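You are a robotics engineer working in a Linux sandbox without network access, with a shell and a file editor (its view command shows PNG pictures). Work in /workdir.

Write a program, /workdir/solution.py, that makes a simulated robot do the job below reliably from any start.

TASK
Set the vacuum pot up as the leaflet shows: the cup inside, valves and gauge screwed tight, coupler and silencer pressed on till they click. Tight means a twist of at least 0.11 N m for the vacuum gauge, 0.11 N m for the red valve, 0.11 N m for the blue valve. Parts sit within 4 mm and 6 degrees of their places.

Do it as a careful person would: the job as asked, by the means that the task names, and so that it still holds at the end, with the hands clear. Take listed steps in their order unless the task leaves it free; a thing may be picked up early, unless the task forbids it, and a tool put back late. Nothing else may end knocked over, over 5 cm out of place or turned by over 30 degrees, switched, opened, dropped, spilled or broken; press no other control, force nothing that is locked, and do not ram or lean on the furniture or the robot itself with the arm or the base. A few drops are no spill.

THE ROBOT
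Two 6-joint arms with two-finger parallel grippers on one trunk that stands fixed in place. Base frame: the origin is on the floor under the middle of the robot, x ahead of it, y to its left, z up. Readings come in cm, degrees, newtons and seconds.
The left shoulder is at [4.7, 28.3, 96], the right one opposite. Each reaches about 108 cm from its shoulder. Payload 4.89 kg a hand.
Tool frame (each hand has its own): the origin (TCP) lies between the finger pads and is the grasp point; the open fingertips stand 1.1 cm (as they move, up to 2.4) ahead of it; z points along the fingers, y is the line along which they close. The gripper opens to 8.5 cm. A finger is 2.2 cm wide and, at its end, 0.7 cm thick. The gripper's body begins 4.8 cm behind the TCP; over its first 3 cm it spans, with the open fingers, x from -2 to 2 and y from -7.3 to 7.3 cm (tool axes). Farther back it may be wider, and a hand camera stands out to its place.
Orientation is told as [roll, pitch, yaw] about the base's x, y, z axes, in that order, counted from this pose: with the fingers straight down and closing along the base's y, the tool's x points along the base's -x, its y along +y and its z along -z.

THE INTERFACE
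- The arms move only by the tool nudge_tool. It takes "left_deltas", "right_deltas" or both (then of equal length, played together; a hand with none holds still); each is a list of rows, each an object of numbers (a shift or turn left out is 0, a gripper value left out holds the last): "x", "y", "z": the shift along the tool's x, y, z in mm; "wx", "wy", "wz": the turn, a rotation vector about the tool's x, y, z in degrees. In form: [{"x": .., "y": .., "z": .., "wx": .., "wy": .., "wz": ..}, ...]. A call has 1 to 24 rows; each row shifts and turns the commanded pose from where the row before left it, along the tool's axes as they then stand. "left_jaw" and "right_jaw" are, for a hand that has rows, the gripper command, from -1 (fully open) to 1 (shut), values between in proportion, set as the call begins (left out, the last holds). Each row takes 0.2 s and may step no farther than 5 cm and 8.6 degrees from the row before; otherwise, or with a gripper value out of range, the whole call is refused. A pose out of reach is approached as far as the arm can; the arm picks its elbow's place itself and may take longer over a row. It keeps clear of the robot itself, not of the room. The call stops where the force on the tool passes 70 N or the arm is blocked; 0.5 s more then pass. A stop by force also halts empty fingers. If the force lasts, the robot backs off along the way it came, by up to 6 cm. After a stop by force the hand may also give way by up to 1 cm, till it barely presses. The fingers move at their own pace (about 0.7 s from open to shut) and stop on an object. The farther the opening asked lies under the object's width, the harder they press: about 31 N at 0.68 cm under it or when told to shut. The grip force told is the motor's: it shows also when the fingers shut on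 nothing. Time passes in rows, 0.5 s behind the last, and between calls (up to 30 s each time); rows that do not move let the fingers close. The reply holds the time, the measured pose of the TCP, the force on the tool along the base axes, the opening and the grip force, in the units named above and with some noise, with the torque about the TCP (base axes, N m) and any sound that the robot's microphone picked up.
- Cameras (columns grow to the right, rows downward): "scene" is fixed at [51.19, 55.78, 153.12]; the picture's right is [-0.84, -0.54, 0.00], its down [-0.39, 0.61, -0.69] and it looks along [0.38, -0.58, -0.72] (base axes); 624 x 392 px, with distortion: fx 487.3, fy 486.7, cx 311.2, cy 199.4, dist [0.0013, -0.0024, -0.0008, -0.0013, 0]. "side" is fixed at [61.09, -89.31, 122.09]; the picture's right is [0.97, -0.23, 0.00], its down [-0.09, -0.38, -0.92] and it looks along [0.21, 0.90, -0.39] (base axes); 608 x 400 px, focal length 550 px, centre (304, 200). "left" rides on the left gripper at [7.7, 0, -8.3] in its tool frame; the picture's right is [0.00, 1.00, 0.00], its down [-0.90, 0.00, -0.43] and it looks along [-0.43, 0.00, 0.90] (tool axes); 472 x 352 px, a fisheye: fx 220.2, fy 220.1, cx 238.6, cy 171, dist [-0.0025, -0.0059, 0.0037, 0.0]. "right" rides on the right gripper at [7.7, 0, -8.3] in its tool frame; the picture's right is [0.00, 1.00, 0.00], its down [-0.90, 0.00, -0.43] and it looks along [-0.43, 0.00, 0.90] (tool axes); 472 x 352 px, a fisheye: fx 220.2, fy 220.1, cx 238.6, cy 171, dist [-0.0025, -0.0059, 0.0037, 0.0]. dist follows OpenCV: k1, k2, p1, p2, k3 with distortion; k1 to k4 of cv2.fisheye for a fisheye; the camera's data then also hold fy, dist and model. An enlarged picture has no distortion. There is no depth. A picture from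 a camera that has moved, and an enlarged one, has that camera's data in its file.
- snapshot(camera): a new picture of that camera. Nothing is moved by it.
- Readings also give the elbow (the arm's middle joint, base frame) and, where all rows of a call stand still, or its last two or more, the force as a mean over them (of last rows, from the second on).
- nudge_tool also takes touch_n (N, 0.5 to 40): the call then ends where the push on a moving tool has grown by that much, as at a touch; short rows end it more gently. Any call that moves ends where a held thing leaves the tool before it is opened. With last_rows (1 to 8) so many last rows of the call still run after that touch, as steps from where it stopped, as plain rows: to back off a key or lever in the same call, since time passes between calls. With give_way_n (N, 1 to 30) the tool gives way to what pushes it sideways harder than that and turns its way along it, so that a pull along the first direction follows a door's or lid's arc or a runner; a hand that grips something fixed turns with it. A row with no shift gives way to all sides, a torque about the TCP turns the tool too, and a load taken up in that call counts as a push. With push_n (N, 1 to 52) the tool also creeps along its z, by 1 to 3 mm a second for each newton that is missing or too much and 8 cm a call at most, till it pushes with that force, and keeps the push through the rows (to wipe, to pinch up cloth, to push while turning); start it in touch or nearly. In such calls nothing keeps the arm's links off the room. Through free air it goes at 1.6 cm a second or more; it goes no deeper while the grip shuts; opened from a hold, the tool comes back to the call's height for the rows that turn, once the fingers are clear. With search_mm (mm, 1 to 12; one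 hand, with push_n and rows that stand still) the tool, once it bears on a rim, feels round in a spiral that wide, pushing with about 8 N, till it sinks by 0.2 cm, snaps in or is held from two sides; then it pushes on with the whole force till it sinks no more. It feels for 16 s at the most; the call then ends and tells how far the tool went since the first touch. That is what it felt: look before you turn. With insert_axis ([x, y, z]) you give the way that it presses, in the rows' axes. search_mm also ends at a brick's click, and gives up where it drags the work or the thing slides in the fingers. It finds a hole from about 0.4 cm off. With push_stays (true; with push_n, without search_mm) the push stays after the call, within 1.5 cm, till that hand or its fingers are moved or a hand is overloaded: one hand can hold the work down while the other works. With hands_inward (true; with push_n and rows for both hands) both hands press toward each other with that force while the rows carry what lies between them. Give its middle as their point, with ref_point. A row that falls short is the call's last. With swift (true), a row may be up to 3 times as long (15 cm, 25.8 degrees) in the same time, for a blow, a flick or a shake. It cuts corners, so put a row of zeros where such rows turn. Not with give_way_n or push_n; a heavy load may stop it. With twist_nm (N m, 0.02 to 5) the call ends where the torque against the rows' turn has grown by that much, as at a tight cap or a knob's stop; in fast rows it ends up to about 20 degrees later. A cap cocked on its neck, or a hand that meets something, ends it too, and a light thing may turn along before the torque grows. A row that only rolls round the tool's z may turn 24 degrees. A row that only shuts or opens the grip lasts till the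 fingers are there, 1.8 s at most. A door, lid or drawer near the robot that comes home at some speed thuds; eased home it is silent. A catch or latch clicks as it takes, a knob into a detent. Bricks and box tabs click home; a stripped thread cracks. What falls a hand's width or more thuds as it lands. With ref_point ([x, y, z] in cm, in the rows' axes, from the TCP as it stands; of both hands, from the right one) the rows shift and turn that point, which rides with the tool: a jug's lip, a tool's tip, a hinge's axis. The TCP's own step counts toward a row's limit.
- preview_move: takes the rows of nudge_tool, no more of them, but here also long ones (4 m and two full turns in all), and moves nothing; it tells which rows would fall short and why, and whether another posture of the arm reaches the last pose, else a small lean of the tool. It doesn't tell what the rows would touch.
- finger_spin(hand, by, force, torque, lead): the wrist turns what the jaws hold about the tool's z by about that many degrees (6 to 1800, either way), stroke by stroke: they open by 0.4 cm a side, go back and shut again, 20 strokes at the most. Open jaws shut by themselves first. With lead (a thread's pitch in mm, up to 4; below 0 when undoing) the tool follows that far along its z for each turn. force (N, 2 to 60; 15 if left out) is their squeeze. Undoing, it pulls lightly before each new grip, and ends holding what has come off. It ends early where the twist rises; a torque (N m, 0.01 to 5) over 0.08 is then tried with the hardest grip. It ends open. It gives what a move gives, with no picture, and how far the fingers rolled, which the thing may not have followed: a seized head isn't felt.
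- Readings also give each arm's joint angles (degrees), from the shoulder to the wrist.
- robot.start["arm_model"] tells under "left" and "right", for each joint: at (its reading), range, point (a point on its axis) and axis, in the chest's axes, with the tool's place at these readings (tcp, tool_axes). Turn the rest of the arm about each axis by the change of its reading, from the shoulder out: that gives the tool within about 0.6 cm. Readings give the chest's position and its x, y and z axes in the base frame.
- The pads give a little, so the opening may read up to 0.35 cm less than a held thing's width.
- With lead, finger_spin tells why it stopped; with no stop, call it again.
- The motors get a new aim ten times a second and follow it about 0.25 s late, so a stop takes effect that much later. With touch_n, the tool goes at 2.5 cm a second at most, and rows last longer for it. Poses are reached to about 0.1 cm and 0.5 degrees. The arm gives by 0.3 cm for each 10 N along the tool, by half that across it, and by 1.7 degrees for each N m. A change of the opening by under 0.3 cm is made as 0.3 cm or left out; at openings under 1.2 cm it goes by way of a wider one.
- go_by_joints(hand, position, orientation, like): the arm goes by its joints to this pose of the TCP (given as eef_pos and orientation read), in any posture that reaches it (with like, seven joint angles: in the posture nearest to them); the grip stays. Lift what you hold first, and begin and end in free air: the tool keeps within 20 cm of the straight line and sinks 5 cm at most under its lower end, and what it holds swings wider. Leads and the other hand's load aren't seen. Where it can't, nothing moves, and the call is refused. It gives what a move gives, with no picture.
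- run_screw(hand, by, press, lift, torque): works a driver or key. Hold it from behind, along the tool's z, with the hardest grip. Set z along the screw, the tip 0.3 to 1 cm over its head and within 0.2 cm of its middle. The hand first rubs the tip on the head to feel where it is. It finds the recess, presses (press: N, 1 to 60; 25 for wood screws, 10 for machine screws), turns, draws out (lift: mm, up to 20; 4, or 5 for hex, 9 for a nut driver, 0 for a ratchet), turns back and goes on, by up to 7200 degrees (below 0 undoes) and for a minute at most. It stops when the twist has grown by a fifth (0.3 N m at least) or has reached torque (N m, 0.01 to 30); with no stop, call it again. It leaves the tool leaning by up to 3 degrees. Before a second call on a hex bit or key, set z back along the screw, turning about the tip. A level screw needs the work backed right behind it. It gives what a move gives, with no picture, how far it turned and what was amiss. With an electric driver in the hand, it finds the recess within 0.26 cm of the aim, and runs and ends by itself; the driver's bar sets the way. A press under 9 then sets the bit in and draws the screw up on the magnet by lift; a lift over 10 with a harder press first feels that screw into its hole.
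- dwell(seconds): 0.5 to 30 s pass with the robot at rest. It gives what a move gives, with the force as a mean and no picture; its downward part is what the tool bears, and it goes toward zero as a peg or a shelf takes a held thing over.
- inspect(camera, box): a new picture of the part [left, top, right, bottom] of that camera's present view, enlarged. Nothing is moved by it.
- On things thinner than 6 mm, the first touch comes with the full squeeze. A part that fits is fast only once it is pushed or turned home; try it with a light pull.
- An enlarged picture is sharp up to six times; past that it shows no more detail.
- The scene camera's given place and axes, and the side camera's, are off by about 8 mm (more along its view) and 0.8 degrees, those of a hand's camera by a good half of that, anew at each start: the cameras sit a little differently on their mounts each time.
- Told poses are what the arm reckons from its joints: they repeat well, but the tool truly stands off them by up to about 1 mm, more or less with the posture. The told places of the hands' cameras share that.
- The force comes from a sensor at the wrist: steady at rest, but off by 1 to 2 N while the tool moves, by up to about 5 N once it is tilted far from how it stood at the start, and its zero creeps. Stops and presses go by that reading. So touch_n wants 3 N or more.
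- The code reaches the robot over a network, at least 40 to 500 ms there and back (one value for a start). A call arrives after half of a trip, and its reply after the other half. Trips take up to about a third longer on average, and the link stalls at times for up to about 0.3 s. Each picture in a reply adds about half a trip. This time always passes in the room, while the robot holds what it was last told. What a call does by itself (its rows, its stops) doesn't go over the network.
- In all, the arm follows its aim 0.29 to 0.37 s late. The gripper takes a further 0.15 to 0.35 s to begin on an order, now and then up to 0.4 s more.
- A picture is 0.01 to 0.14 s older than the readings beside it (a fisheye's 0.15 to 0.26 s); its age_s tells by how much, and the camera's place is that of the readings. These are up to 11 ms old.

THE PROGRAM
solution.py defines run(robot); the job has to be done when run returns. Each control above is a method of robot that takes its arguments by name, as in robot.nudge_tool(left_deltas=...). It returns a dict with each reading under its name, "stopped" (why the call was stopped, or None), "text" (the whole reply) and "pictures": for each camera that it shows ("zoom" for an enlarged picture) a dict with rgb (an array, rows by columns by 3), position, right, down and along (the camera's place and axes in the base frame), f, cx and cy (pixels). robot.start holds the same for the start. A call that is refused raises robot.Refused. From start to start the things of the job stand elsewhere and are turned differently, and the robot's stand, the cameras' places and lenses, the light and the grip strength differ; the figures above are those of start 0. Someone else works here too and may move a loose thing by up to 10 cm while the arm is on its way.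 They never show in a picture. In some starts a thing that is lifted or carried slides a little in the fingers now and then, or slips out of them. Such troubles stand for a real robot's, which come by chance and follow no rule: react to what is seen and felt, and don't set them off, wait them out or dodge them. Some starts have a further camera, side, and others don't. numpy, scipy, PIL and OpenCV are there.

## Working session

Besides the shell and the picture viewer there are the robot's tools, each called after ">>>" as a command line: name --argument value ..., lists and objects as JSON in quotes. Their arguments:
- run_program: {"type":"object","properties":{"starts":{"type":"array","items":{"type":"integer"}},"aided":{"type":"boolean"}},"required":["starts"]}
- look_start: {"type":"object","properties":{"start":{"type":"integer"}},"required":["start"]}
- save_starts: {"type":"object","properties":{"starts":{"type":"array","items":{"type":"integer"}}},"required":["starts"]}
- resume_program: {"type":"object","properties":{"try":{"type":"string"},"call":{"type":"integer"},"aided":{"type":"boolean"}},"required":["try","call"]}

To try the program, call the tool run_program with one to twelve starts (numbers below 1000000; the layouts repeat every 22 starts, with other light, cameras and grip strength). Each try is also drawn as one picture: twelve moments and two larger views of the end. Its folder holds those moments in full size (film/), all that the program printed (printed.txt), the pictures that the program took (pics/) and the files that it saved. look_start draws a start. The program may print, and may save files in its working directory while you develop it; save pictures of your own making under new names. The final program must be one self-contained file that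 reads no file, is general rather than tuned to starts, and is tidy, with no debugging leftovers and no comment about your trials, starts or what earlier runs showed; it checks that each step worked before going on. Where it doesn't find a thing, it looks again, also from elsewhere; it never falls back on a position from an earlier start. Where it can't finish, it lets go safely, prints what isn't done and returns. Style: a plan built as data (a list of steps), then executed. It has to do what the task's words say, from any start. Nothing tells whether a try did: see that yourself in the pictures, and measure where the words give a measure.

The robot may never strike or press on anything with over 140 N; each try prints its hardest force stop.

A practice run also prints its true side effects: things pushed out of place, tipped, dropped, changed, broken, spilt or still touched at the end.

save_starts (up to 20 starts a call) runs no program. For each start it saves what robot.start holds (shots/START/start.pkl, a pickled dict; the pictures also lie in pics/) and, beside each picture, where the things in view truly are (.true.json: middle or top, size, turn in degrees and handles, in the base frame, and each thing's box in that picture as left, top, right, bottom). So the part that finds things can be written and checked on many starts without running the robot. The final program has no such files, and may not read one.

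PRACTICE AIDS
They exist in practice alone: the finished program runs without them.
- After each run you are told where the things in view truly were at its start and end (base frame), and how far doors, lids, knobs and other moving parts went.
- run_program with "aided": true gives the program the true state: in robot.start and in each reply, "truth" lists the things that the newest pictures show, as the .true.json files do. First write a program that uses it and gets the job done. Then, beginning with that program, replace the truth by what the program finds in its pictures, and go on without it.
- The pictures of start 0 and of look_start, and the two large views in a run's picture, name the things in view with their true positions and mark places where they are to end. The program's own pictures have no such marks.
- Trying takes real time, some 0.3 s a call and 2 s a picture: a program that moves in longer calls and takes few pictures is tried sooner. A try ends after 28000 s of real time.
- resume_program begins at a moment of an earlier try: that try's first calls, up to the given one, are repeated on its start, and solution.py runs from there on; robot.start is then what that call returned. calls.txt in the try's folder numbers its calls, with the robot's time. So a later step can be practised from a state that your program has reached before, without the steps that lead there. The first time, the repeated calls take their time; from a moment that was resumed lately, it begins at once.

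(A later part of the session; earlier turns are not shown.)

View /workdir/runs/031_start112/film.png

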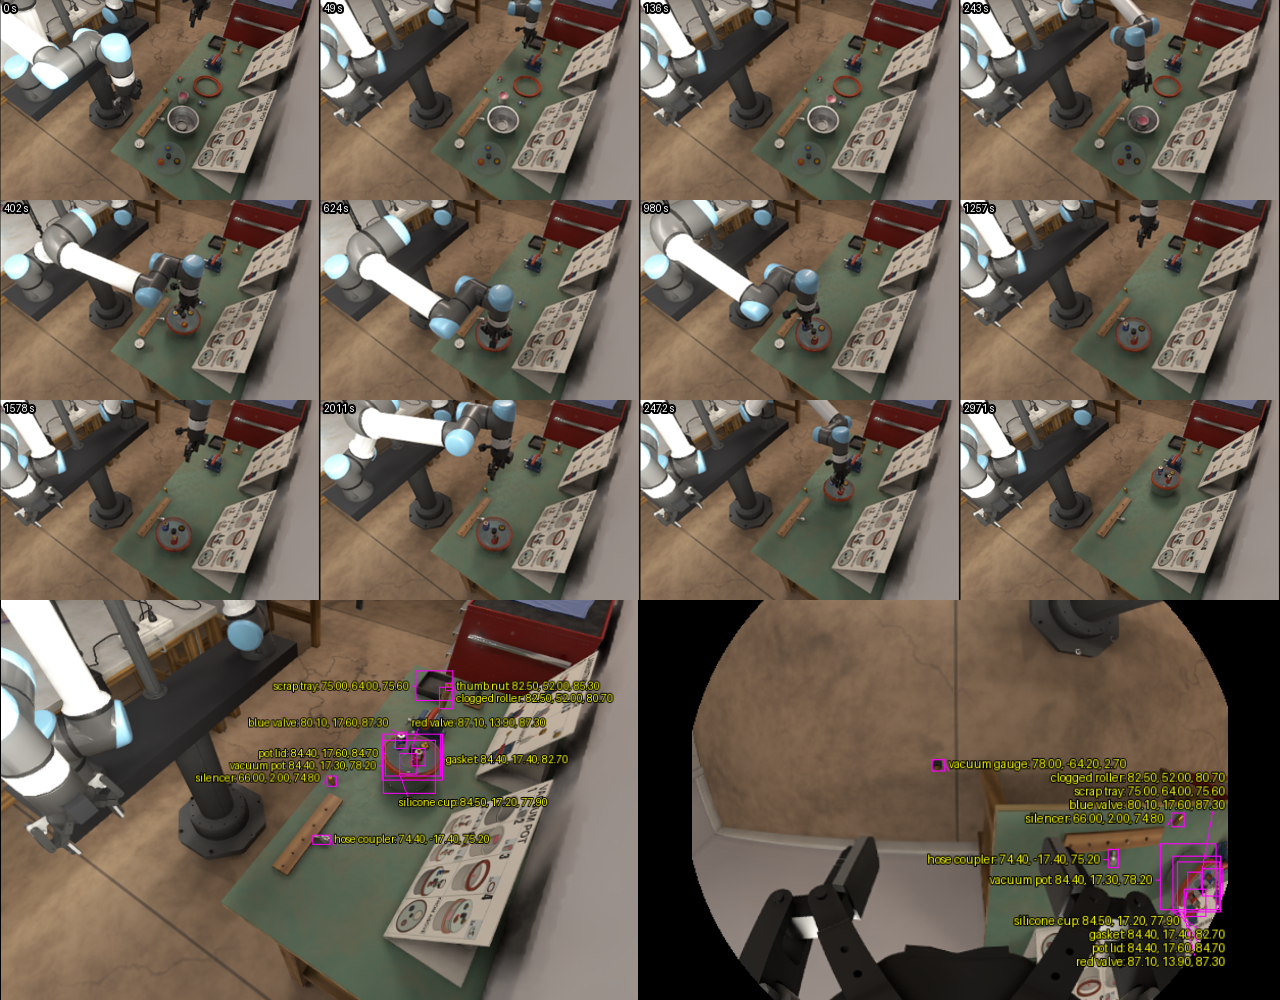

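```bash
cd /workdir; cat src/i_steps.py
```

```text
# ---------------------------------------------------------------- the steps of the job

TIGHT_NM = 0.2
TURNING_GRIPS = {  # the width gripped, the opening that clears all round, the fingertips' level
    "gauge": (5.0, 6.2, 3.5), "red valve": (2.1, 4.3, 2.6), "blue valve": (2.1, 4.3, 2.6)}
PRESS_FORCES = (16, 26, 34, 44)


def look_round(worker, _):
    """Sets up the cameras, feels the table's height and finds the things."""
    pads = [outline for arm in worker.arms for outline in worker.get_ready(arm)]
    views = worker.overview()
    worker.scene.table.height = worker.touch_table(views)
    worker.scene.update(views)
    worker.adjust_mounts(views, pads)


def check_seated(worker, arm, name):
    """Looks whether a part sits on its seat, and books it as mounted or loose."""
    scene, base = worker.scene, SEATS[name].on
    if name not in scene.mounted:
        scene.mounted.append(name)
    for _ in range(2):
        pose = worker.examine(arm, name, *([] if base == "pot" else [base]))
        if pose and scene.seated(name, pose):
            scene.poses[name] = pose.at_height(scene.level(name))
            return True
    scene.mounted.remove(name)
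    scene.home.discard(name)
    if pose:
        scene.poses[name] = pose
    else:
        del scene.poses[name]
    return False


def slide_pot(worker, movable, lack):
    """Slides the closed pot over the table to a better place, with the movable parts first taken out of its way."""
    scene = worker.scene
    for _ in range(6):
        slide = plan_slide(scene, worker.arms, movable, lack)
        if not slide.blocked:
            break
        if not worker.make_room(slide.blocked[0], slide.swept, slide.arm):
            movable.remove(slide.blocked[0])
    worker.locate(slide.arm, "lid")
    slide = plan_slide(scene, [slide.arm], [], lack)
    arm, hold = slide.arm, slide.hold
    tool = scene.poses[hold.name] @ hold.tool
    worker.travel(arm, tool.shifted(-BACK_OFF * tool.axis), hold.opening)
    worker.confirm(arm, "lid")
    if worker.feel(arm, tool, 5, pace=0.35) or abs(arm.grip(0) - hold.width) > 0.4:
        arm.grip(hold.opening)
        raise Trouble(f"the fingers did not get hold of the {hold.name}")
    scene.home.discard(hold.name)
    stuck = worker.feel(arm, tool.shifted(slide.shift + 0.2 * unit(slide.shift)), 20, pace=0.5)
    slack = max(0.2, 2.2 * (arm.pose.p[2] - tool.p[2])) if stuck else 0.2
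    arm.go(arm.aim.shifted(-slack * unit(slide.shift)).at_height(tool.p[2]), step=0.3, rest=2)
    scene.put("lid", scene.poses["lid"].shifted(flat(arm.pose.p - tool.p)))
    arm.grip(hold.opening)
    worker.back_off(arm)
    worker.locate(arm, "lid")
    if not scene.seated("lid", scene.poses["lid"]) and not check_seated(worker, arm, "lid"):
        raise Trouble("the lid has left its seat")
    return slide


def draw_near(worker, _):
    """Brings the closed pot to where an arm can work straight down on the studs."""
    def lack(arm, shift):
        slack = stud_slack(worker.scene, arm, shift)
        return 0.3 * max(0, 3 - slack) if slack > STUD_SLACK + 0.6 else math.inf

    def near():
        return max(stud_slack(worker.scene, arm) for arm in worker.arms) > STUD_SLACK

    if not near():
        slide_pot(worker, worker.scene.loose, lack)
    if not near():
        raise Trouble("the pot did not come near enough")


def fetch_out(worker, name):
    """Sets aside a part that lies against the closed pot or behind it, maybe unseen, with the pot slid away for
    that time. Tells whether that was done."""
    def lack(_, shift):
        away = np.linalg.norm(flat(lane - scene.poses["pot"].p - shift), axis=1).min()
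        return 0.4 * max(0, 20 - away) if away > 15.5 else math.inf

    scene = worker.scene
    place = scene.poses[name](SHAPES[name].middle) if name in scene.poses else scene.poses["pot"].p + 12 * X
    taker = worker.nearest(place)
    lane = np.linspace(place, place - 14 * taker.outward(place), 8)
    if "lid" not in scene.mounted or lack(taker, 0) < math.inf:
        return False
    slide = slide_pot(worker, [other for other in scene.loose if other != name], lack)
    worker.survey()
    fetched = name in scene.poses and worker.make_room(name, np.vstack([slide.swept, lane]), taker)
    draw_near(worker, name)
    return fetched


def prepare(worker, name):
    """Plans how to take a part to its seat, from close looks at both; makes room where that is needed."""
    def plan(arms):
        candidates = holds(name, scene.poses[name], GRIPS[name].leans)
        return plan_transfer(scene, arms, candidates, lambda arm: list(seat_targets(scene, arm, name)), worker.whim)

    scene = worker.scene
    for _ in range(3):
        if not worker.can_examine(name):
            fetch_out(worker, name)
            worker.find(name)
        transfer = plan(worker.arms)
        arm = transfer.arm if transfer else worker.nearest(scene.poses[name].p)
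        worker.locate(arm, SEATS[name].on)
        worker.locate(arm, name)
        transfer = plan([arm]) or plan([other for other in worker.arms if other is not arm])
        if transfer:
            return transfer
        shun, taker = scene.poses[name](SHAPES[name].hull), worker.nearest(scene.seat(name))
        if not worker.make_room(name, shun, taker) and not fetch_out(worker, name):
            break
    raise Trouble(f"no hold was found for the {name}")


def seat(worker, name):
    """Takes a part to its seat."""
    scene = worker.scene
    if name in scene.mounted:
        return
    worker.find(SEATS[name].on, "board")
    place = scene.seat(name)
    pose = scene.poses.setdefault(name, Pose(place))
    if span(pose.p, place) < 0.8 and check_seated(worker, worker.nearest(place), name):
        return
    if not worker.seek(name) and not fetch_out(worker, name):
        raise Trouble(f"the {name} is not to be seen")
    transfer = prepare(worker, name)
    worker.pick(transfer)
    worker.link.take_click()
    if not any(worker.insert(transfer.arm, transfer.target) for _ in range(3)):
        raise Trouble(f"the {name} does not go onto its seat")
    worker.release(transfer.arm)
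    if not check_seated(worker, transfer.arm, name):
        raise Trouble(f"the {name} does not sit right")


def stroke(arm, end, opening):
    """Turns a gripped fitting to a pose, or in small steps once it resists. Lets go, and gives the twist reached."""
    idle = arm.twist
    if arm.go(end, twist_nm=0.05)["stopped"]:
        for _ in range(16):
            arm.play([arm.aim @ Pose(np.zeros(3), turn(3 * UP))] * 3)
            if arm.twist - idle > TIGHT_NM + 0.03 or arm.roll(arm.aim) > ROLL_LIMIT:
                break
    loaded = arm.twist
    arm.grip(opening)
    return loaded - arm.twist


def tighten(worker, name):
    """Screws a fitting down by half turns, with the pads always clear of a valve's lever, until the twist is there."""
    def start():
        roll = arm.roll(Pose(point, axes(-UP, lever))) % 180 - 180 if SHAPES[name].keyed else -90
        return arm.with_roll(point, -UP, np.clip(roll, 3 - ROLL_LIMIT, ROLL_LIMIT - 183))

    scene = worker.scene
    if name in scene.home:
        return
    pose, (width, opening, level) = scene.poses[name], TURNING_GRIPS[name]
    point = flat(pose(SHAPES[name].middle)) + UP * (pose.p[2] + level + tip_depth(width))
    arm, lever = worker.nearest(point), pose.R[:, 0]
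    worker.travel(arm, within_reach(arm, start().shifted(BACK_OFF * UP)), opening)
    if worker.feel(arm, start(), 5, pace=0.35):
        raise Trouble(f"the fingers met something on their way round the {name}")
    for _ in range(12):
        worker.move(arm, start())
        excess = arm.grip(0) - width
        if SHAPES[name].keyed and 0.45 < excess < 1.0:
            arm.grip(opening)
            lever = turn(70 * UP) @ lever
            continue
        if abs(excess) > 0.7:
            break
        before = arm.pose
        twist = stroke(arm, arm.with_roll(before.p - 0.08 * UP, -UP, arm.roll(before) + 180), opening)
        lever = arm.pose.R @ before.R.T @ lever
        if twist > TIGHT_NM - 0.03:
            print(f"The {name} took a twist of {twist:.2f} N m.")
            scene.home.add(name)
            break
    arm.grip(opening)
    worker.back_off(arm)
    if not check_seated(worker, arm, name) or name not in scene.home:
        raise Trouble(f"the {name} did not get tight")


def press(worker, name):
    """Presses a part down on its nipple with the shut fingers until it clicks."""
    scene = worker.scene
    if name in scene.home:
        return
    point = scene.poses[name].p + UP * (SHAPES[name].height + tip_depth(0))
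    options = [(strain(arm, tool, 1.0) + tilt + 2 * max(0, 1 - room(scene, arm, tool, 0, [name])), arm, tool)
               for arm, tilt, spin in product(worker.arms, (0, 2, 4), range(-90, 91, 15))
               for tool in [arm.leaning(point, tilt) @ Pose(np.zeros(3), turn(UP * spin))]]
    cost, arm, tool = min(options, key=lambda option: option[0])
    if cost == math.inf:
        raise Trouble(f"the {name} is out of reach")
    worker.travel(arm, within_reach(arm, tool.shifted(2 * UP)), 0.0)
    worker.move(arm, tool.shifted(0.8 * UP))
    for force in PRESS_FORCES if worker.feel(arm, tool.shifted(-0.9 * UP), 3, pace=0.1) else ():
        arm.play([arm.aim] * 3, push_n=force)
        if worker.link.take_click():
            scene.home.add(name)
            break
    worker.move(arm, within_reach(arm, arm.aim.shifted(2.5 * UP)), step=1.0)
    if not check_seated(worker, arm, name) or name not in scene.home:
        raise Trouble(f"the {name} did not click on")


@dataclass(frozen=True)
class Step:
    """Steps of the same panel of the leaflet may be taken in any order."""
    panel: float
    part: str
    actions: tuple
    goal: str


PLAN = [
    Step(1, "pot", (look_round,), "the table looked over"),
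    Step(2, "cup", (seat,), "the cup in the pot"),
    Step(3, "gasket", (seat,), "the gasket on the rim"),
    Step(4, "lid", (seat,), "the lid in the gasket"),
    Step(4.5, "pot", (draw_near,), "the pot within reach"),
    Step(5, "blue valve", (draw_near, seat, tighten), "the blue valve tight on the blue stud"),
    Step(5, "red valve", (draw_near, seat, tighten), "the red valve tight on the red stud"),
    Step(5, "gauge", (draw_near, seat, tighten), "the gauge tight on the black stud"),
    Step(6, "silencer", (draw_near, seat, press), "the silencer clicked onto the blue valve"),
    Step(6, "coupler", (draw_near, seat, press), "the coupler clicked onto the red valve"),
]
ATTEMPTS = 6


def open_steps(worker, finished):
    """The steps that are not done, or that have come undone."""
    scene = worker.scene
    return [step for step in PLAN if step not in finished or step.part not in scene.mounted
            or step.part in STUDS and step.part not in scene.home]


def next_step(worker, steps, failures):
    """Of the first open panel: the step that failed least, and of those the one with the farthest seat."""
    def rank(step):
        away = min(span(arm.base, worker.scene.seat(step.part)) for arm in worker.arms)
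        return failures[step], step.part == "gauge", -away

    panel = [step for step in steps if step.panel == steps[0].panel]
    return min(panel, key=rank) if len(panel) > 1 else panel[0]


def run(robot):
    """Works through the plan. Whatever goes wrong in a step, the hands are freed, the table is looked over
    and the step is tried anew."""
    worker, finished, failures = Worker(robot), set(), Counter()
    troubled = False
    while (steps := open_steps(worker, finished)) and max(failures.values(), default=0) < ATTEMPTS:
        step = next_step(worker, steps, failures)
        finished.discard(step)
        worker.setbacks = failures[step]
        try:
            if troubled:
                worker.recover()
            for action in step.actions:
                action(worker, step.part)
            finished.add(step)
            troubled = False
            print(f"Done: {step.goal}.")
        except Exception as trouble:
            failures[step] += 1
            troubled = True
            print(f"Trouble with {step.goal}: {trouble}.")
    try:
        worker.let_go()
        worker.park()
    except Exception as trouble:
        print(f"The arms could not be parked: {trouble}.")
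    for step in open_steps(worker, finished):
        print(f"NOT DONE: {step.goal}.")
```

```bash
cd /workdir; cat src/h_work.py
```

```text
# ---------------------------------------------------------------- the robot at work

USUAL_TABLE_HEIGHT = 75.0
SURVEY_HEIGHT = 104.0
SURVEY_ROWS = {"left": (7, 22, 37), "right": (-7, -21, -35)}
SURVEY_SHIFTS = ((77, 0), (82, 7), (69, -7))
FAR_SLIDE = 1.5


class Worker:
    """Looks, moves and hands parts about, and keeps the scene up to date."""

    def __init__(self, robot):
        self.link = Link(robot)
        self.arms = [Arm(self.link, side) for side in SIDES]
        self.scene = Scene(Table(USUAL_TABLE_HEIGHT, [], []))
        self.views, self.surveys, self.looks = {}, 0, 0
        self.held = self.source = None
        self.chance, self.setbacks = np.random.default_rng(0), 0

    def whim(self):
        return 0.6 * self.setbacks * self.chance.random()

    def nearest(self, point):
        return min(self.arms, key=lambda arm: span(arm.base, point))

    # ---- moving

    def load(self, arm):
        return self.held.hold if self.held and self.held.arm is arm else None

    def check_load(self, arm):
        hold = self.load(arm)
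        if hold and (arm.opening < hold.width - 0.9 or not arm.gripping):
            self.scene.poses[hold.name] = self.scene.dropped(hold.name, arm.pose @ hold.tool.inverse())
            self.held = None
            raise Trouble(f"the {hold.name} slipped out of the fingers")

    def move(self, arm, *stops, **options):
        """A move that is to end where it was sent."""
        for _ in range(3):
            reply = arm.go(*stops, rest=2, **options)
            self.check_load(arm)
            stops, miss = stops[-1:], np.linalg.norm(arm.pose.p - stops[-1].p)
            if reply["stopped"] or not 0.3 < miss < 3:
                break
        if miss > 0.6:
            raise Trouble(f"the {arm.side} arm fell short: {reply['stopped'] or 'out of reach'}")

    def travel(self, arm, goal, opening=None):
        for other in self.arms:
            if other is not arm and span(other.pose.p, other.parking.p) > 3:
                self.move(other, *plan_way(self.scene, other, other.parking, self.load(other)))
        if opening is not None and opening < arm.opening - 0.2:
            arm.grip(opening)
        hold = self.load(arm)
        self.move(arm, *plan_way(self.scene, arm, goal, hold), step=GRIPS[hold.name].pace if hold else 4.5)
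        if opening is not None and opening > arm.opening + 0.2:
            arm.grip(opening)

    def feel(self, arm, goal, force, pace=0.2):
        """Moves slowly to a pose; tells whether something was touched on the way."""
        reply = arm.go(goal, step=pace, touch_n=force)
        self.check_load(arm)
        return bool(reply["stopped"])

    def back_off(self, arm):
        self.move(arm, within_reach(arm, arm.aim.shifted(-BACK_OFF * arm.aim.axis)), step=1.5)

    def park(self):
        for arm in self.arms:
            self.move(arm, *plan_way(self.scene, arm, arm.parking, self.load(arm)))

    # ---- looking

    def get_ready(self, arm):
        """Learns how the hand's camera sits and how it renders colours. Gives the pads' outlines that it used."""
        found = []
        for x, y in ((66, 0.5), (74, 0.2), (58, 0.7)):
            self.travel(arm, Pose([x, y * arm.base[1], SURVEY_HEIGHT], FINGERS_DOWN), FULL_OPENING)
            arm.cast = arm.cast + colour_cast(enlarge(arm, [82, y * arm.base[1], self.scene.table.height], 16))
            found.append(calibrate(arm))
            arm.mount, share, pads = max(found, key=lambda calibration: calibration[1])
            if share > 0.7:
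                break
        return pads

    def adjust_mounts(self, views, pads):
        """Betters the cameras' mounts, so that the pads and the big things on the table fit all views at once."""
        def outline(x):
            for view in views + [view for view, _, _ in pads]:
                view.remount(x[:12].reshape(2, 6)[SIDES.index(view.side)])
            outlines = 6 * pads
            for (pose, edges), (dx, dy, spin) in zip(things, x[12:].reshape(-1, 3)):
                there = Pose([pose.p[0] + dx, pose.p[1] + dy, scene.table.height], turn(UP * spin) @ pose.R)
                outlines += [(view, there(points), tangents @ there.R.T) for view, points, tangents in edges]
            return outlines

        scene = self.scene
        things = [(pose, Fit(SHAPES[name], pose, views, scene.solids(name), STEADY).cues()[1])
                  for name, pose in scene.poses.items()
                  if name in ("pot", "gasket", "board", "cup") and pose.p[2] < scene.table.height + 0.6]
        start = np.r_[self.arms[0].mount, self.arms[1].mount, np.zeros(3 * len(things))]
        x = polish(outline, start, (6, 4, 3, 2), lambda x: 0.2 * x)[0]
        self.arms[0].mount, self.arms[1].mount = x[:6], x[6:12]

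    def overview(self):
        """Pictures of the whole table from above; each time from somewhat different places."""
        x, sideways = SURVEY_SHIFTS[self.surveys % len(SURVEY_SHIFTS)]
        self.surveys += 1
        views = []
        for arm in sorted(self.arms, key=lambda arm: -span(arm.pose.p, arm.parking.p)):
            for y in SURVEY_ROWS[arm.side]:
                spot = within_reach(arm, Pose([x, y + sideways, SURVEY_HEIGHT], FINGERS_DOWN))
                self.travel(arm, spot, FULL_OPENING)
                views += [enlarge(arm, [ahead, spot.p[1], self.scene.table.height], 16) for ahead in (69, 90)]
        return views

    def survey(self):
        self.scene.update(self.overview())

    def touch_table(self, views):
        """The height of the table top, felt with the fingertips at a bare spot."""
        table = Table(USUAL_TABLE_HEIGHT, views, [])
        reach = np.min([np.linalg.norm(flat(table.points - arm.base), axis=2) for arm in self.arms], 0)
        merit = np.minimum(table.bare, 8) - 0.02 * reach - 9 * (reach > 82)
        spot = table.points.reshape(-1, 3)[merit.argmax()]
        arm = self.nearest(spot)
        self.travel(arm, Pose(spot + 16 * UP, FINGERS_DOWN), 0.0)
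        if not self.feel(arm, arm.aim.shifted(-26 * UP), 3, pace=0.4):
            raise Trouble("the table was not found")
        self.move(arm, arm.aim.shifted(0.6 * UP))
        self.feel(arm, arm.aim.shifted(-1.2 * UP), 3, pace=0.08)
        height = arm.pose.p[2] - tip_depth(arm.opening)
        self.move(arm, arm.aim.shifted(16 * UP))
        return height

    def glance(self, arm, name, pose=None):
        shape = SHAPES[name]
        return enlarge(arm, (pose or self.scene.poses[name])(shape.middle), min(shape.radius + 1.6, 11))

    def examine(self, arm, name, *along):
        """The pose of a thing from close pictures, if they show it. The poses of those along with it are bettered."""
        scene, names = self.scene, (*along, name)
        for arm in sorted(self.arms, key=lambda other: other is not arm):
            tools = plan_looks(scene, arm, name, self.looks % 4)
            if tools:
                break
        else:
            raise Trouble(f"there is no place to look at the {name} from")
        shots = []
        for tool in tools:
            self.travel(arm, tool, FULL_OPENING)
            shots.append([self.glance(arm, each) for each in names])
        for each, views in zip(names, map(list, zip(*shots))):
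            if each == name and each in scene.loose and SHAPES[each].radius < 5:
                seen = scene.search(each, views, within=2.5)
            else:
                seen = scene.refit(each, scene.poses[each], views, thorough=each == name)
            if each in VALVES and seen.pose:
                seen = scene.with_lever(each, seen, views)
            if seen.worth >= LOOKS[each].sure and self.all_agree(each, seen, views):
                self.views[each] = views
                if each == name:
                    return seen.pose
                scene.put(each, seen.pose)
        self.looks += 1
        return None

    def all_agree(self, name, seen, views):
        """Whether no single view speaks against a sighting."""
        fits = [Fit(SHAPES[name], seen.pose, [view], self.scene.solids(name), STEADY) for view in views]
        return not any(fit.denied(0.55 * seen.worth) for fit in fits)

    def seek(self, name):
        """Looks the table over until a thing is seen, three times at most; tells whether it is."""
        for _ in range(3):
            if name not in self.scene.poses:
                self.survey()
        return name in self.scene.poses

    def find(self, *names):
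        for name in names:
            if not self.seek(name):
                raise Trouble(f"the {name} is not to be seen")

    def can_examine(self, name):
        return any(plan_looks(self.scene, arm, name, self.looks % 4) for arm in self.arms)

    def locate(self, arm, name):
        """Finds a thing's exact pose, and that of small parts which lie close to it."""
        scene = self.scene
        near = [other for other in scene.loose if name in scene.loose and other != name and SHAPES[other].radius < 5
                and span(scene.poses[other].p, scene.poses[name].p) < 8 and SHAPES[name].radius < 5]
        pose = self.examine(arm, name, *near)
        if not pose:
            if name in scene.loose:
                scene.doubts.append((name, scene.poses.pop(name).p))
            raise Trouble(f"the {name} is not where it was")
        scene.put(name, pose)

    def confirm(self, arm, name):
        """A last look at a thing from where the hand now is, which also betters its pose."""
        scene, hold = self.scene, self.load(arm)
        others = scene.solids(name, hold and hold.name)
        held = [(SHAPES[hold.name], arm.pose @ hold.tool.inverse())] if hold else []
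        shape, pose, view = SHAPES[name], scene.poses[name], self.glance(arm, name)
        if Fit(shape, pose, [view], others, STEADY, held=held).denied(0.75 * LOOKS[name].sure):
            raise Trouble(f"the {name} has moved")
        scene.put(name, Fit(shape, pose, self.views[name] + [view], others, STEADY, held=held).sighting(FINE).pose)

    def look_in_hand(self, arm):
        """Corrects the hold if the part has slid in the fingers, and tells by how much (cm)."""
        def sighting(near, wide):
            spread = IN_HAND * [wide, 1, wide, 1, wide ** 2, 1]
            return Fit(shape, near, [view], self.scene.solids(hold.name), spread, arm.pose.R, hues=0).sighting()

        def slide(seen):
            shift, tip = seen.pose(shape.middle) - middle, between(seen.pose.axis, guess.axis)
            across = np.linalg.norm(np.cross(shift, unit(middle - view.camera.p)))
            return np.linalg.norm(shift) + 0.04 * tip if across > 0.2 or shift[2] < -0.45 or tip > 5 else 0.0

        hold = self.load(arm)
        shape, guess = SHAPES[hold.name], arm.pose @ hold.tool.inverse()
        view, middle = self.glance(arm, hold.name, guess), guess(shape.middle)
        seen = sighting(guess, 1)
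        if seen.outline < 0.65 or slide(seen):
            seen = max(seen, sighting(guess, 0.25), sighting(guess, 2.2), sighting(seen.pose, 2.2),
                       key=lambda option: option.outline - 0.04 * slide(option))
        if seen.outline < 0.55:
            raise Trouble(f"the {hold.name} does not sit in the fingers as it should")
        if slide(seen):
            hold.tool = seen.pose.inverse() @ arm.pose
        return slide(seen)

    # ---- handling

    def pick(self, transfer):
        scene, arm, hold = self.scene, transfer.arm, transfer.hold
        before = scene.poses[hold.name]
        tool = before @ hold.tool
        self.travel(arm, tool.shifted(-BACK_OFF * tool.axis), hold.opening)
        self.confirm(arm, hold.name)
        now = scene.poses[hold.name]
        tip = turn(unit(np.cross(before.axis, now.axis)) * between(before.axis, now.axis))
        tool = Pose(now.p, tip @ before.R) @ hold.tool
        self.move(arm, tool.shifted(-2.5 * tool.axis))
        if self.feel(arm, tool, 5, pace=0.35):
            self.move(arm, arm.aim.shifted(-0.1 * tool.axis))
        if np.linalg.norm(arm.pose.p - tool.p) > 0.45:
            raise Trouble(f"the fingers met something on their way to the {hold.name}")
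        arm.grip(GRIPS[hold.name].squeeze)
        arm.play([arm.aim] * 2)
        missed = np.clip(hold.width - arm.opening - 0.1, 0, abs(hold.bulge))
        if not -0.55 < arm.opening - hold.width + missed < 0.35 or not arm.gripping:
            arm.grip(hold.opening)
            raise Trouble(f"the fingers did not get hold of the {hold.name}")
        hold.width -= missed
        hold.tool @= Pose([0, -np.sign(hold.bulge) * missed / 2, (arm.pose.p - tool.p) @ tool.axis])
        self.held, self.source, gripped = transfer, arm.pose @ hold.tool.inverse(), arm.opening
        self.move(arm, within_reach(arm, arm.aim.shifted(max(2.5, scene.depth_in_pot(hold.name) + 1) * UP)), step=1.0)
        if arm.opening < gripped - 0.25:
            raise Trouble(f"the {hold.name} has slid in the fingers")

    def release(self, arm):
        hold = self.load(arm)
        self.scene.poses[hold.name], self.held = arm.pose @ hold.tool.inverse(), None
        arm.grip(hold.opening)
        self.back_off(arm)

    def set_down(self, arm, pose):
        """Lowers the held part till it bears, and lets go."""
        hold = self.load(arm)
        self.travel(arm, (pose @ hold.tool).shifted(2 * UP))
        if self.look_in_hand(arm) < FAR_SLIDE:
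            self.move(arm, (pose @ hold.tool).shifted(1.2 * UP))
        self.feel(arm, arm.aim.shifted(-4.2 * UP), 4)
        self.release(arm)

    def plan_aside(self, name, shun, taker, arms):
        """A transfer to a free spot, away from the points shun, where the part is easy to take for the arm taker."""
        targets = list(spare_targets(self.scene, name, shun, taker))
        return plan_transfer(self.scene, arms, spare_holds(name, self.scene.poses[name]), lambda _: targets, self.whim)

    def set_aside(self, name, shun, taker):
        """Moves a loose part to a free spot; tells whether there was a hold for that."""
        transfer = self.plan_aside(name, shun, taker, self.arms)
        if transfer:
            self.locate(transfer.arm, name)
            transfer = self.plan_aside(name, shun, taker, self.arms)
        if transfer:
            self.pick(transfer)
            self.set_down(transfer.arm, transfer.target)
        return bool(transfer)

    def make_room(self, name, shun, taker):
        """Sets a part aside, or else a neighbour that is in the way of taking it; tells whether that could be done."""
        def hinders(other):
            pose = poses.pop(other)
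            transfer = self.plan_aside(name, shun, taker, self.arms)
            poses[other] = pose
            return bool(transfer)

        poses = self.scene.poses
        if self.set_aside(name, shun, taker):
            return True
        away = {other: span(poses[other].p, poses[name].p) - SHAPES[other].radius for other in self.scene.loose}
        near = sorted((other for other in away if other != name and away[other] < 14), key=away.get)
        culprits = list(filter(hinders, near)) or [other for other in near if away[other] < 6]
        shun = np.vstack([shun, poses[name].p + 6 * circle(12)])
        return any(self.set_aside(other, shun, taker) for other in culprits)

    def insert(self, arm, target):
        """Lowers the held part onto its seat; tells whether it went down all the way."""
        scene, hold = self.scene, self.load(arm)
        seat = SEATS[hold.name]

        def tool(rise=0.0):
            return Pose(scene.seat(hold.name) + rise * UP, target.R) @ hold.tool

        def height():
            return arm.pose.p[2] - tool().p[2]

        self.travel(arm, tool(seat.hover))
        self.confirm(arm, seat.on)
        slide = self.look_in_hand(arm)
        if slide > 0.7:
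            spins = [(Pose(scene.seat(hold.name), turn(UP * spin) @ target.R), abs(spin) / 100)
                     for spin in range(-180, 180, 15)]
            target = best_target(scene, arm, hold, spins)[1]
            if not target or slide > FAR_SLIDE:
                raise Trouble(f"the {hold.name} has slid too far in the fingers")
        if slide:
            self.travel(arm, tool(seat.hover))
        self.move(arm, tool(seat.lead + 0.6), step=0.5, touch_n=6)
        touched, short = self.feel(arm, tool(-0.9), seat.touch), 0.5 * min(seat.lead, 0.8)
        first = height()
        if touched and first > short:
            touched = self.feel(arm, tool(-0.9), 5, pace=0.1)
        if touched and height() > max(short, first - 0.6 * seat.lead):
            arm.play([arm.aim] * 3, push_n=8, search_mm=5, insert_axis=[float(n) for n in -arm.aim.R[2]])
            self.check_load(arm)
        if touched and -0.55 < height() < np.clip(first - 0.6 * seat.lead, short, short + 0.4):
            return True
        self.move(arm, arm.pose.at_height(tool(seat.hover).p[2]), step=1.0)
        return False

    def recover(self):
        """After a trouble: puts back what is held, frees the hands and looks at the table anew."""
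        self.let_go()
        self.survey()

    def let_go(self):
        for arm in self.arms:
            arm.aim = arm.pose
            try:
                if self.load(arm):
                    self.set_down(arm, self.source)
                elif room(self.scene, arm, arm.pose, arm.opening) < 1.0:
                    if arm.gripping:
                        arm.grip(arm.opening + 1.2)
                    self.back_off(arm)
            except Trouble as trouble:
                print(f"While letting go: {trouble}.")
                if self.load(arm):
                    self.feel(arm, arm.aim.at_height(self.scene.table.height), 4, pace=0.4)
                    self.release(arm)
```

```bash
cd /workdir/runs/031_start112; awk '$2>980 && $2<1260' calls.txt | tr '\n' ';' ; echo; ls pics | sed -n 1,6p; ls pics | grep png | awk -F_ '{print $1}' | tr '\n' ' ' | cut -c1-2500
```

```text
421 980.4 s nudge_tool;422 981.5 s nudge_tool;423 983.6 s nudge_tool;424 990.9 s nudge_tool;425 992.2 s nudge_tool;426 993.5 s nudge_tool;427 994.8 s nudge_tool;428 996.1 s nudge_tool;429 997.5 s nudge_tool;430 998.8 s nudge_tool;431 1000.1 s nudge_tool;432 1001.4 s nudge_tool;433 1002.9 s nudge_tool;434 1003.8 s nudge_tool;435 1005.6 s nudge_tool;436 1009.2 s nudge_tool;437 1010.8 s nudge_tool;438 1010.9 s inspect;439 1011.1 s inspect;440 1014.3 s nudge_tool;441 1014.5 s inspect;442 1014.7 s inspect;443 1031.1 s nudge_tool;444 1031.3 s inspect;445 1034.5 s nudge_tool;446 1034.6 s inspect;447 1042.5 s nudge_tool;448 1042.7 s inspect;449 1046.3 s nudge_tool;450 1046.5 s inspect;451 1051.8 s nudge_tool;452 1054.5 s nudge_tool;453 1054.6 s inspect;454 1057.0 s nudge_tool;455 1059.4 s nudge_tool;456 1061.3 s nudge_tool;457 1062.4 s nudge_tool;458 1064.0 s nudge_tool;459 1065.8 s nudge_tool;460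 1068.4 s nudge_tool;461 1070.3 s nudge_tool;462 1070.5 s inspect;463 1070.7 s inspect;464 1072.7 s nudge_tool;465 1072.8 s inspect;466 1073.1 s inspect;467 1075.2 s nudge_tool;468 1075.3 s inspect;469 1075.5 s inspect;470 1077.9 s nudge_tool;471 1081.7 s nudge_tool;472 1081.8 s inspect;473 1082.0 s inspect;474 1084.1 s nudge_tool;475 1084.2 s inspect;476 1084.4 s inspect;477 1086.4 s nudge_tool;478 1086.5 s inspect;479 1086.7 s inspect;480 1119.3 s nudge_tool;481 1122.7 s nudge_tool;482 1122.8 s inspect;483 1123.0 s inspect;484 1126.2 s nudge_tool;485 1126.4 s inspect;486 1126.6 s inspect;487 1134.7 s nudge_tool;488 1134.8 s inspect;489 1135.0 s inspect;490 1138.2 s nudge_tool;491 1138.3 s inspect;492 1138.5 s inspect;493 1145.5 s nudge_tool;494 1145.6 s inspect;495 1145.8 s inspect;496 1147.8 s nudge_tool;497 1147.9 s inspect;498 1148.1 s inspect;499 1150.1 s nudge_tool;500 1150.3 s inspect;501 1150.5 s inspect;502 1153.3 s nudge_tool;503 1157.0 s nudge_tool;504 1157.2 s inspect;505 1157.4 s inspect;506 1159.4 s nudge_tool;507 1159.5 s inspect;508 1159.7 s inspect;509 1161.7 s nudge_tool;510 1161.8 s inspect;511 1162.1 s inspect;512 1194.4 s nudge_tool;513 1194.6 s inspect;514 1194.8 s inspect;515 1196.8 s nudge_tool;516 1196.9 s inspect;517 1197.1 s inspect;518 1199.2 s nudge_tool;519 1199.3 s inspect;520 1199.5 s inspect;521 1202.3 s nudge_tool;522 1206.4 s nudge_tool;523 1206.6 s inspect;524 1206.8 s inspect;525 1208.6 s nudge_tool;526 1208.7 s inspect;527 1208.9 s inspect;528 1210.9 s nudge_tool;529 1211.0 s inspect;530 1211.2 s inspect;531 1243.4 s nudge_tool;532 1243.6 s inspect;533 1243.8 s inspect;534 1245.8 s nudge_tool;535 1245.9 s inspect;536 1246.1 s inspect;537 1248.1 s nudge_tool;538 1248.3 s inspect;539 1248.5 s inspect;540 1250.9 s nudge_tool;541 1254.7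 s nudge_tool;542 1254.8 s inspect;543 1255.0 s inspect;544 1257.2 s nudge_tool;545 1257.3 s inspect;546 1257.5 s inspect;547 1259.5 s nudge_tool;548 1259.6 s inspect;549 1259.8 s inspect;
000_left.json
000_left.png
000_right.json
000_right.png
000_scene.json
000_scene.png
000 000 000 000 003 006 008 009 013 015 018 019 022 023 025 026 028 029 034 035 037 038 040 041 055 058 060 063 067 078 079 081 082 084 085 090 091 094 095 097 098 1000 1001 1003 1004 1006 1007 1009 1010 1013 1014 1016 1017 1019 1020 1022 1023 1025 1026 1028 1029 102 1033 1034 1036 1037 1039 1040 1042 1043 1045 1046 1048 1049 104 1052 1053 1055 1056 1058 1059 1061 1063 1066 1077 1079 107 1081 1082 1084 1085 1087 1088 108 1091 1092 1094 1095 1097 1098 1101 1103 1106 110 1115 1117 1119 111 1120 1122 1123 1125 1126 1129 1130 1132 1133 1136 1137 1140 1141 1143 1144 1146 1147 1149 1150 1152 1153 1155 1156 1158 1159 115 1162 1163 1165 1166 1168 1169 1171 1172 1174 1175 1177 1178 1181 1182 1184 1185 1187 1188 1191 1192 1194 1195 1197 1198 1201 1202 1204 1205 1207 1208 1211 1213 1216 1227 1229 1231 1232 1234 1235 1237 1238 123 1241 1242 1244 1245 1247 1248 124 1252 1254 1257 1268 1270 132 135 139 141 143 145 149 157 158 167 169 173 175 177 179 183 190 191 199 200 202 203 206 208 212 221 224 227 230 232 234 239 247 248 256 257 259 260 370 371 373 374 378 380 382 384 386 388 392 399 406 408 410 413 416 424 425 432 433 435 436 486 487 489 490 492 495 497 499 502 511 512 514 515 517 518 521 522 524 525 527 528 532 533 535 536 538 539 541 542 544 545 547 548 550 551 554 555 557 558 560 561 564 565 567 568 570 571 574 575 577 578 580 581 583 584 586 587 589 590 593 594 596 597 600 601 604 606 609 621 623 625 626 628 629 631 632 635 636 638 639 641 642 646 648 651 661 663 665 666 668 669 671 672 675 676 678 679 682 683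 686 687 689 690 692 693 695 696 698 699 701 702 704 705 708 709 711 712 714 715 718 719 721 722 724 725 728 729 731 732 734 735 737 738 740 741 743 744 747 748 750 751 753 754 758 760 763 773 775 777 778 780 781 783 784 787 788 790 791 793 794 798 800 803 814 816 818 819 821 822 824 825 828 829 831 832 834 835 839 840 842 843 845 846 848 849 851 852 854 855 857 858 862 863 865 866 868 869 871 872 874 875 877 878 881 882 884 885 887 888 891 892 894 895 897 898 901 902 904 905 907 908 911 913 916 926 928 930 931 934 935 937 938 941 942 944 945 947 948 951 953 956 965 967 969 970 972 973 975 976 981 982 984 985 987 988 991 992 994 995 997 998 
```

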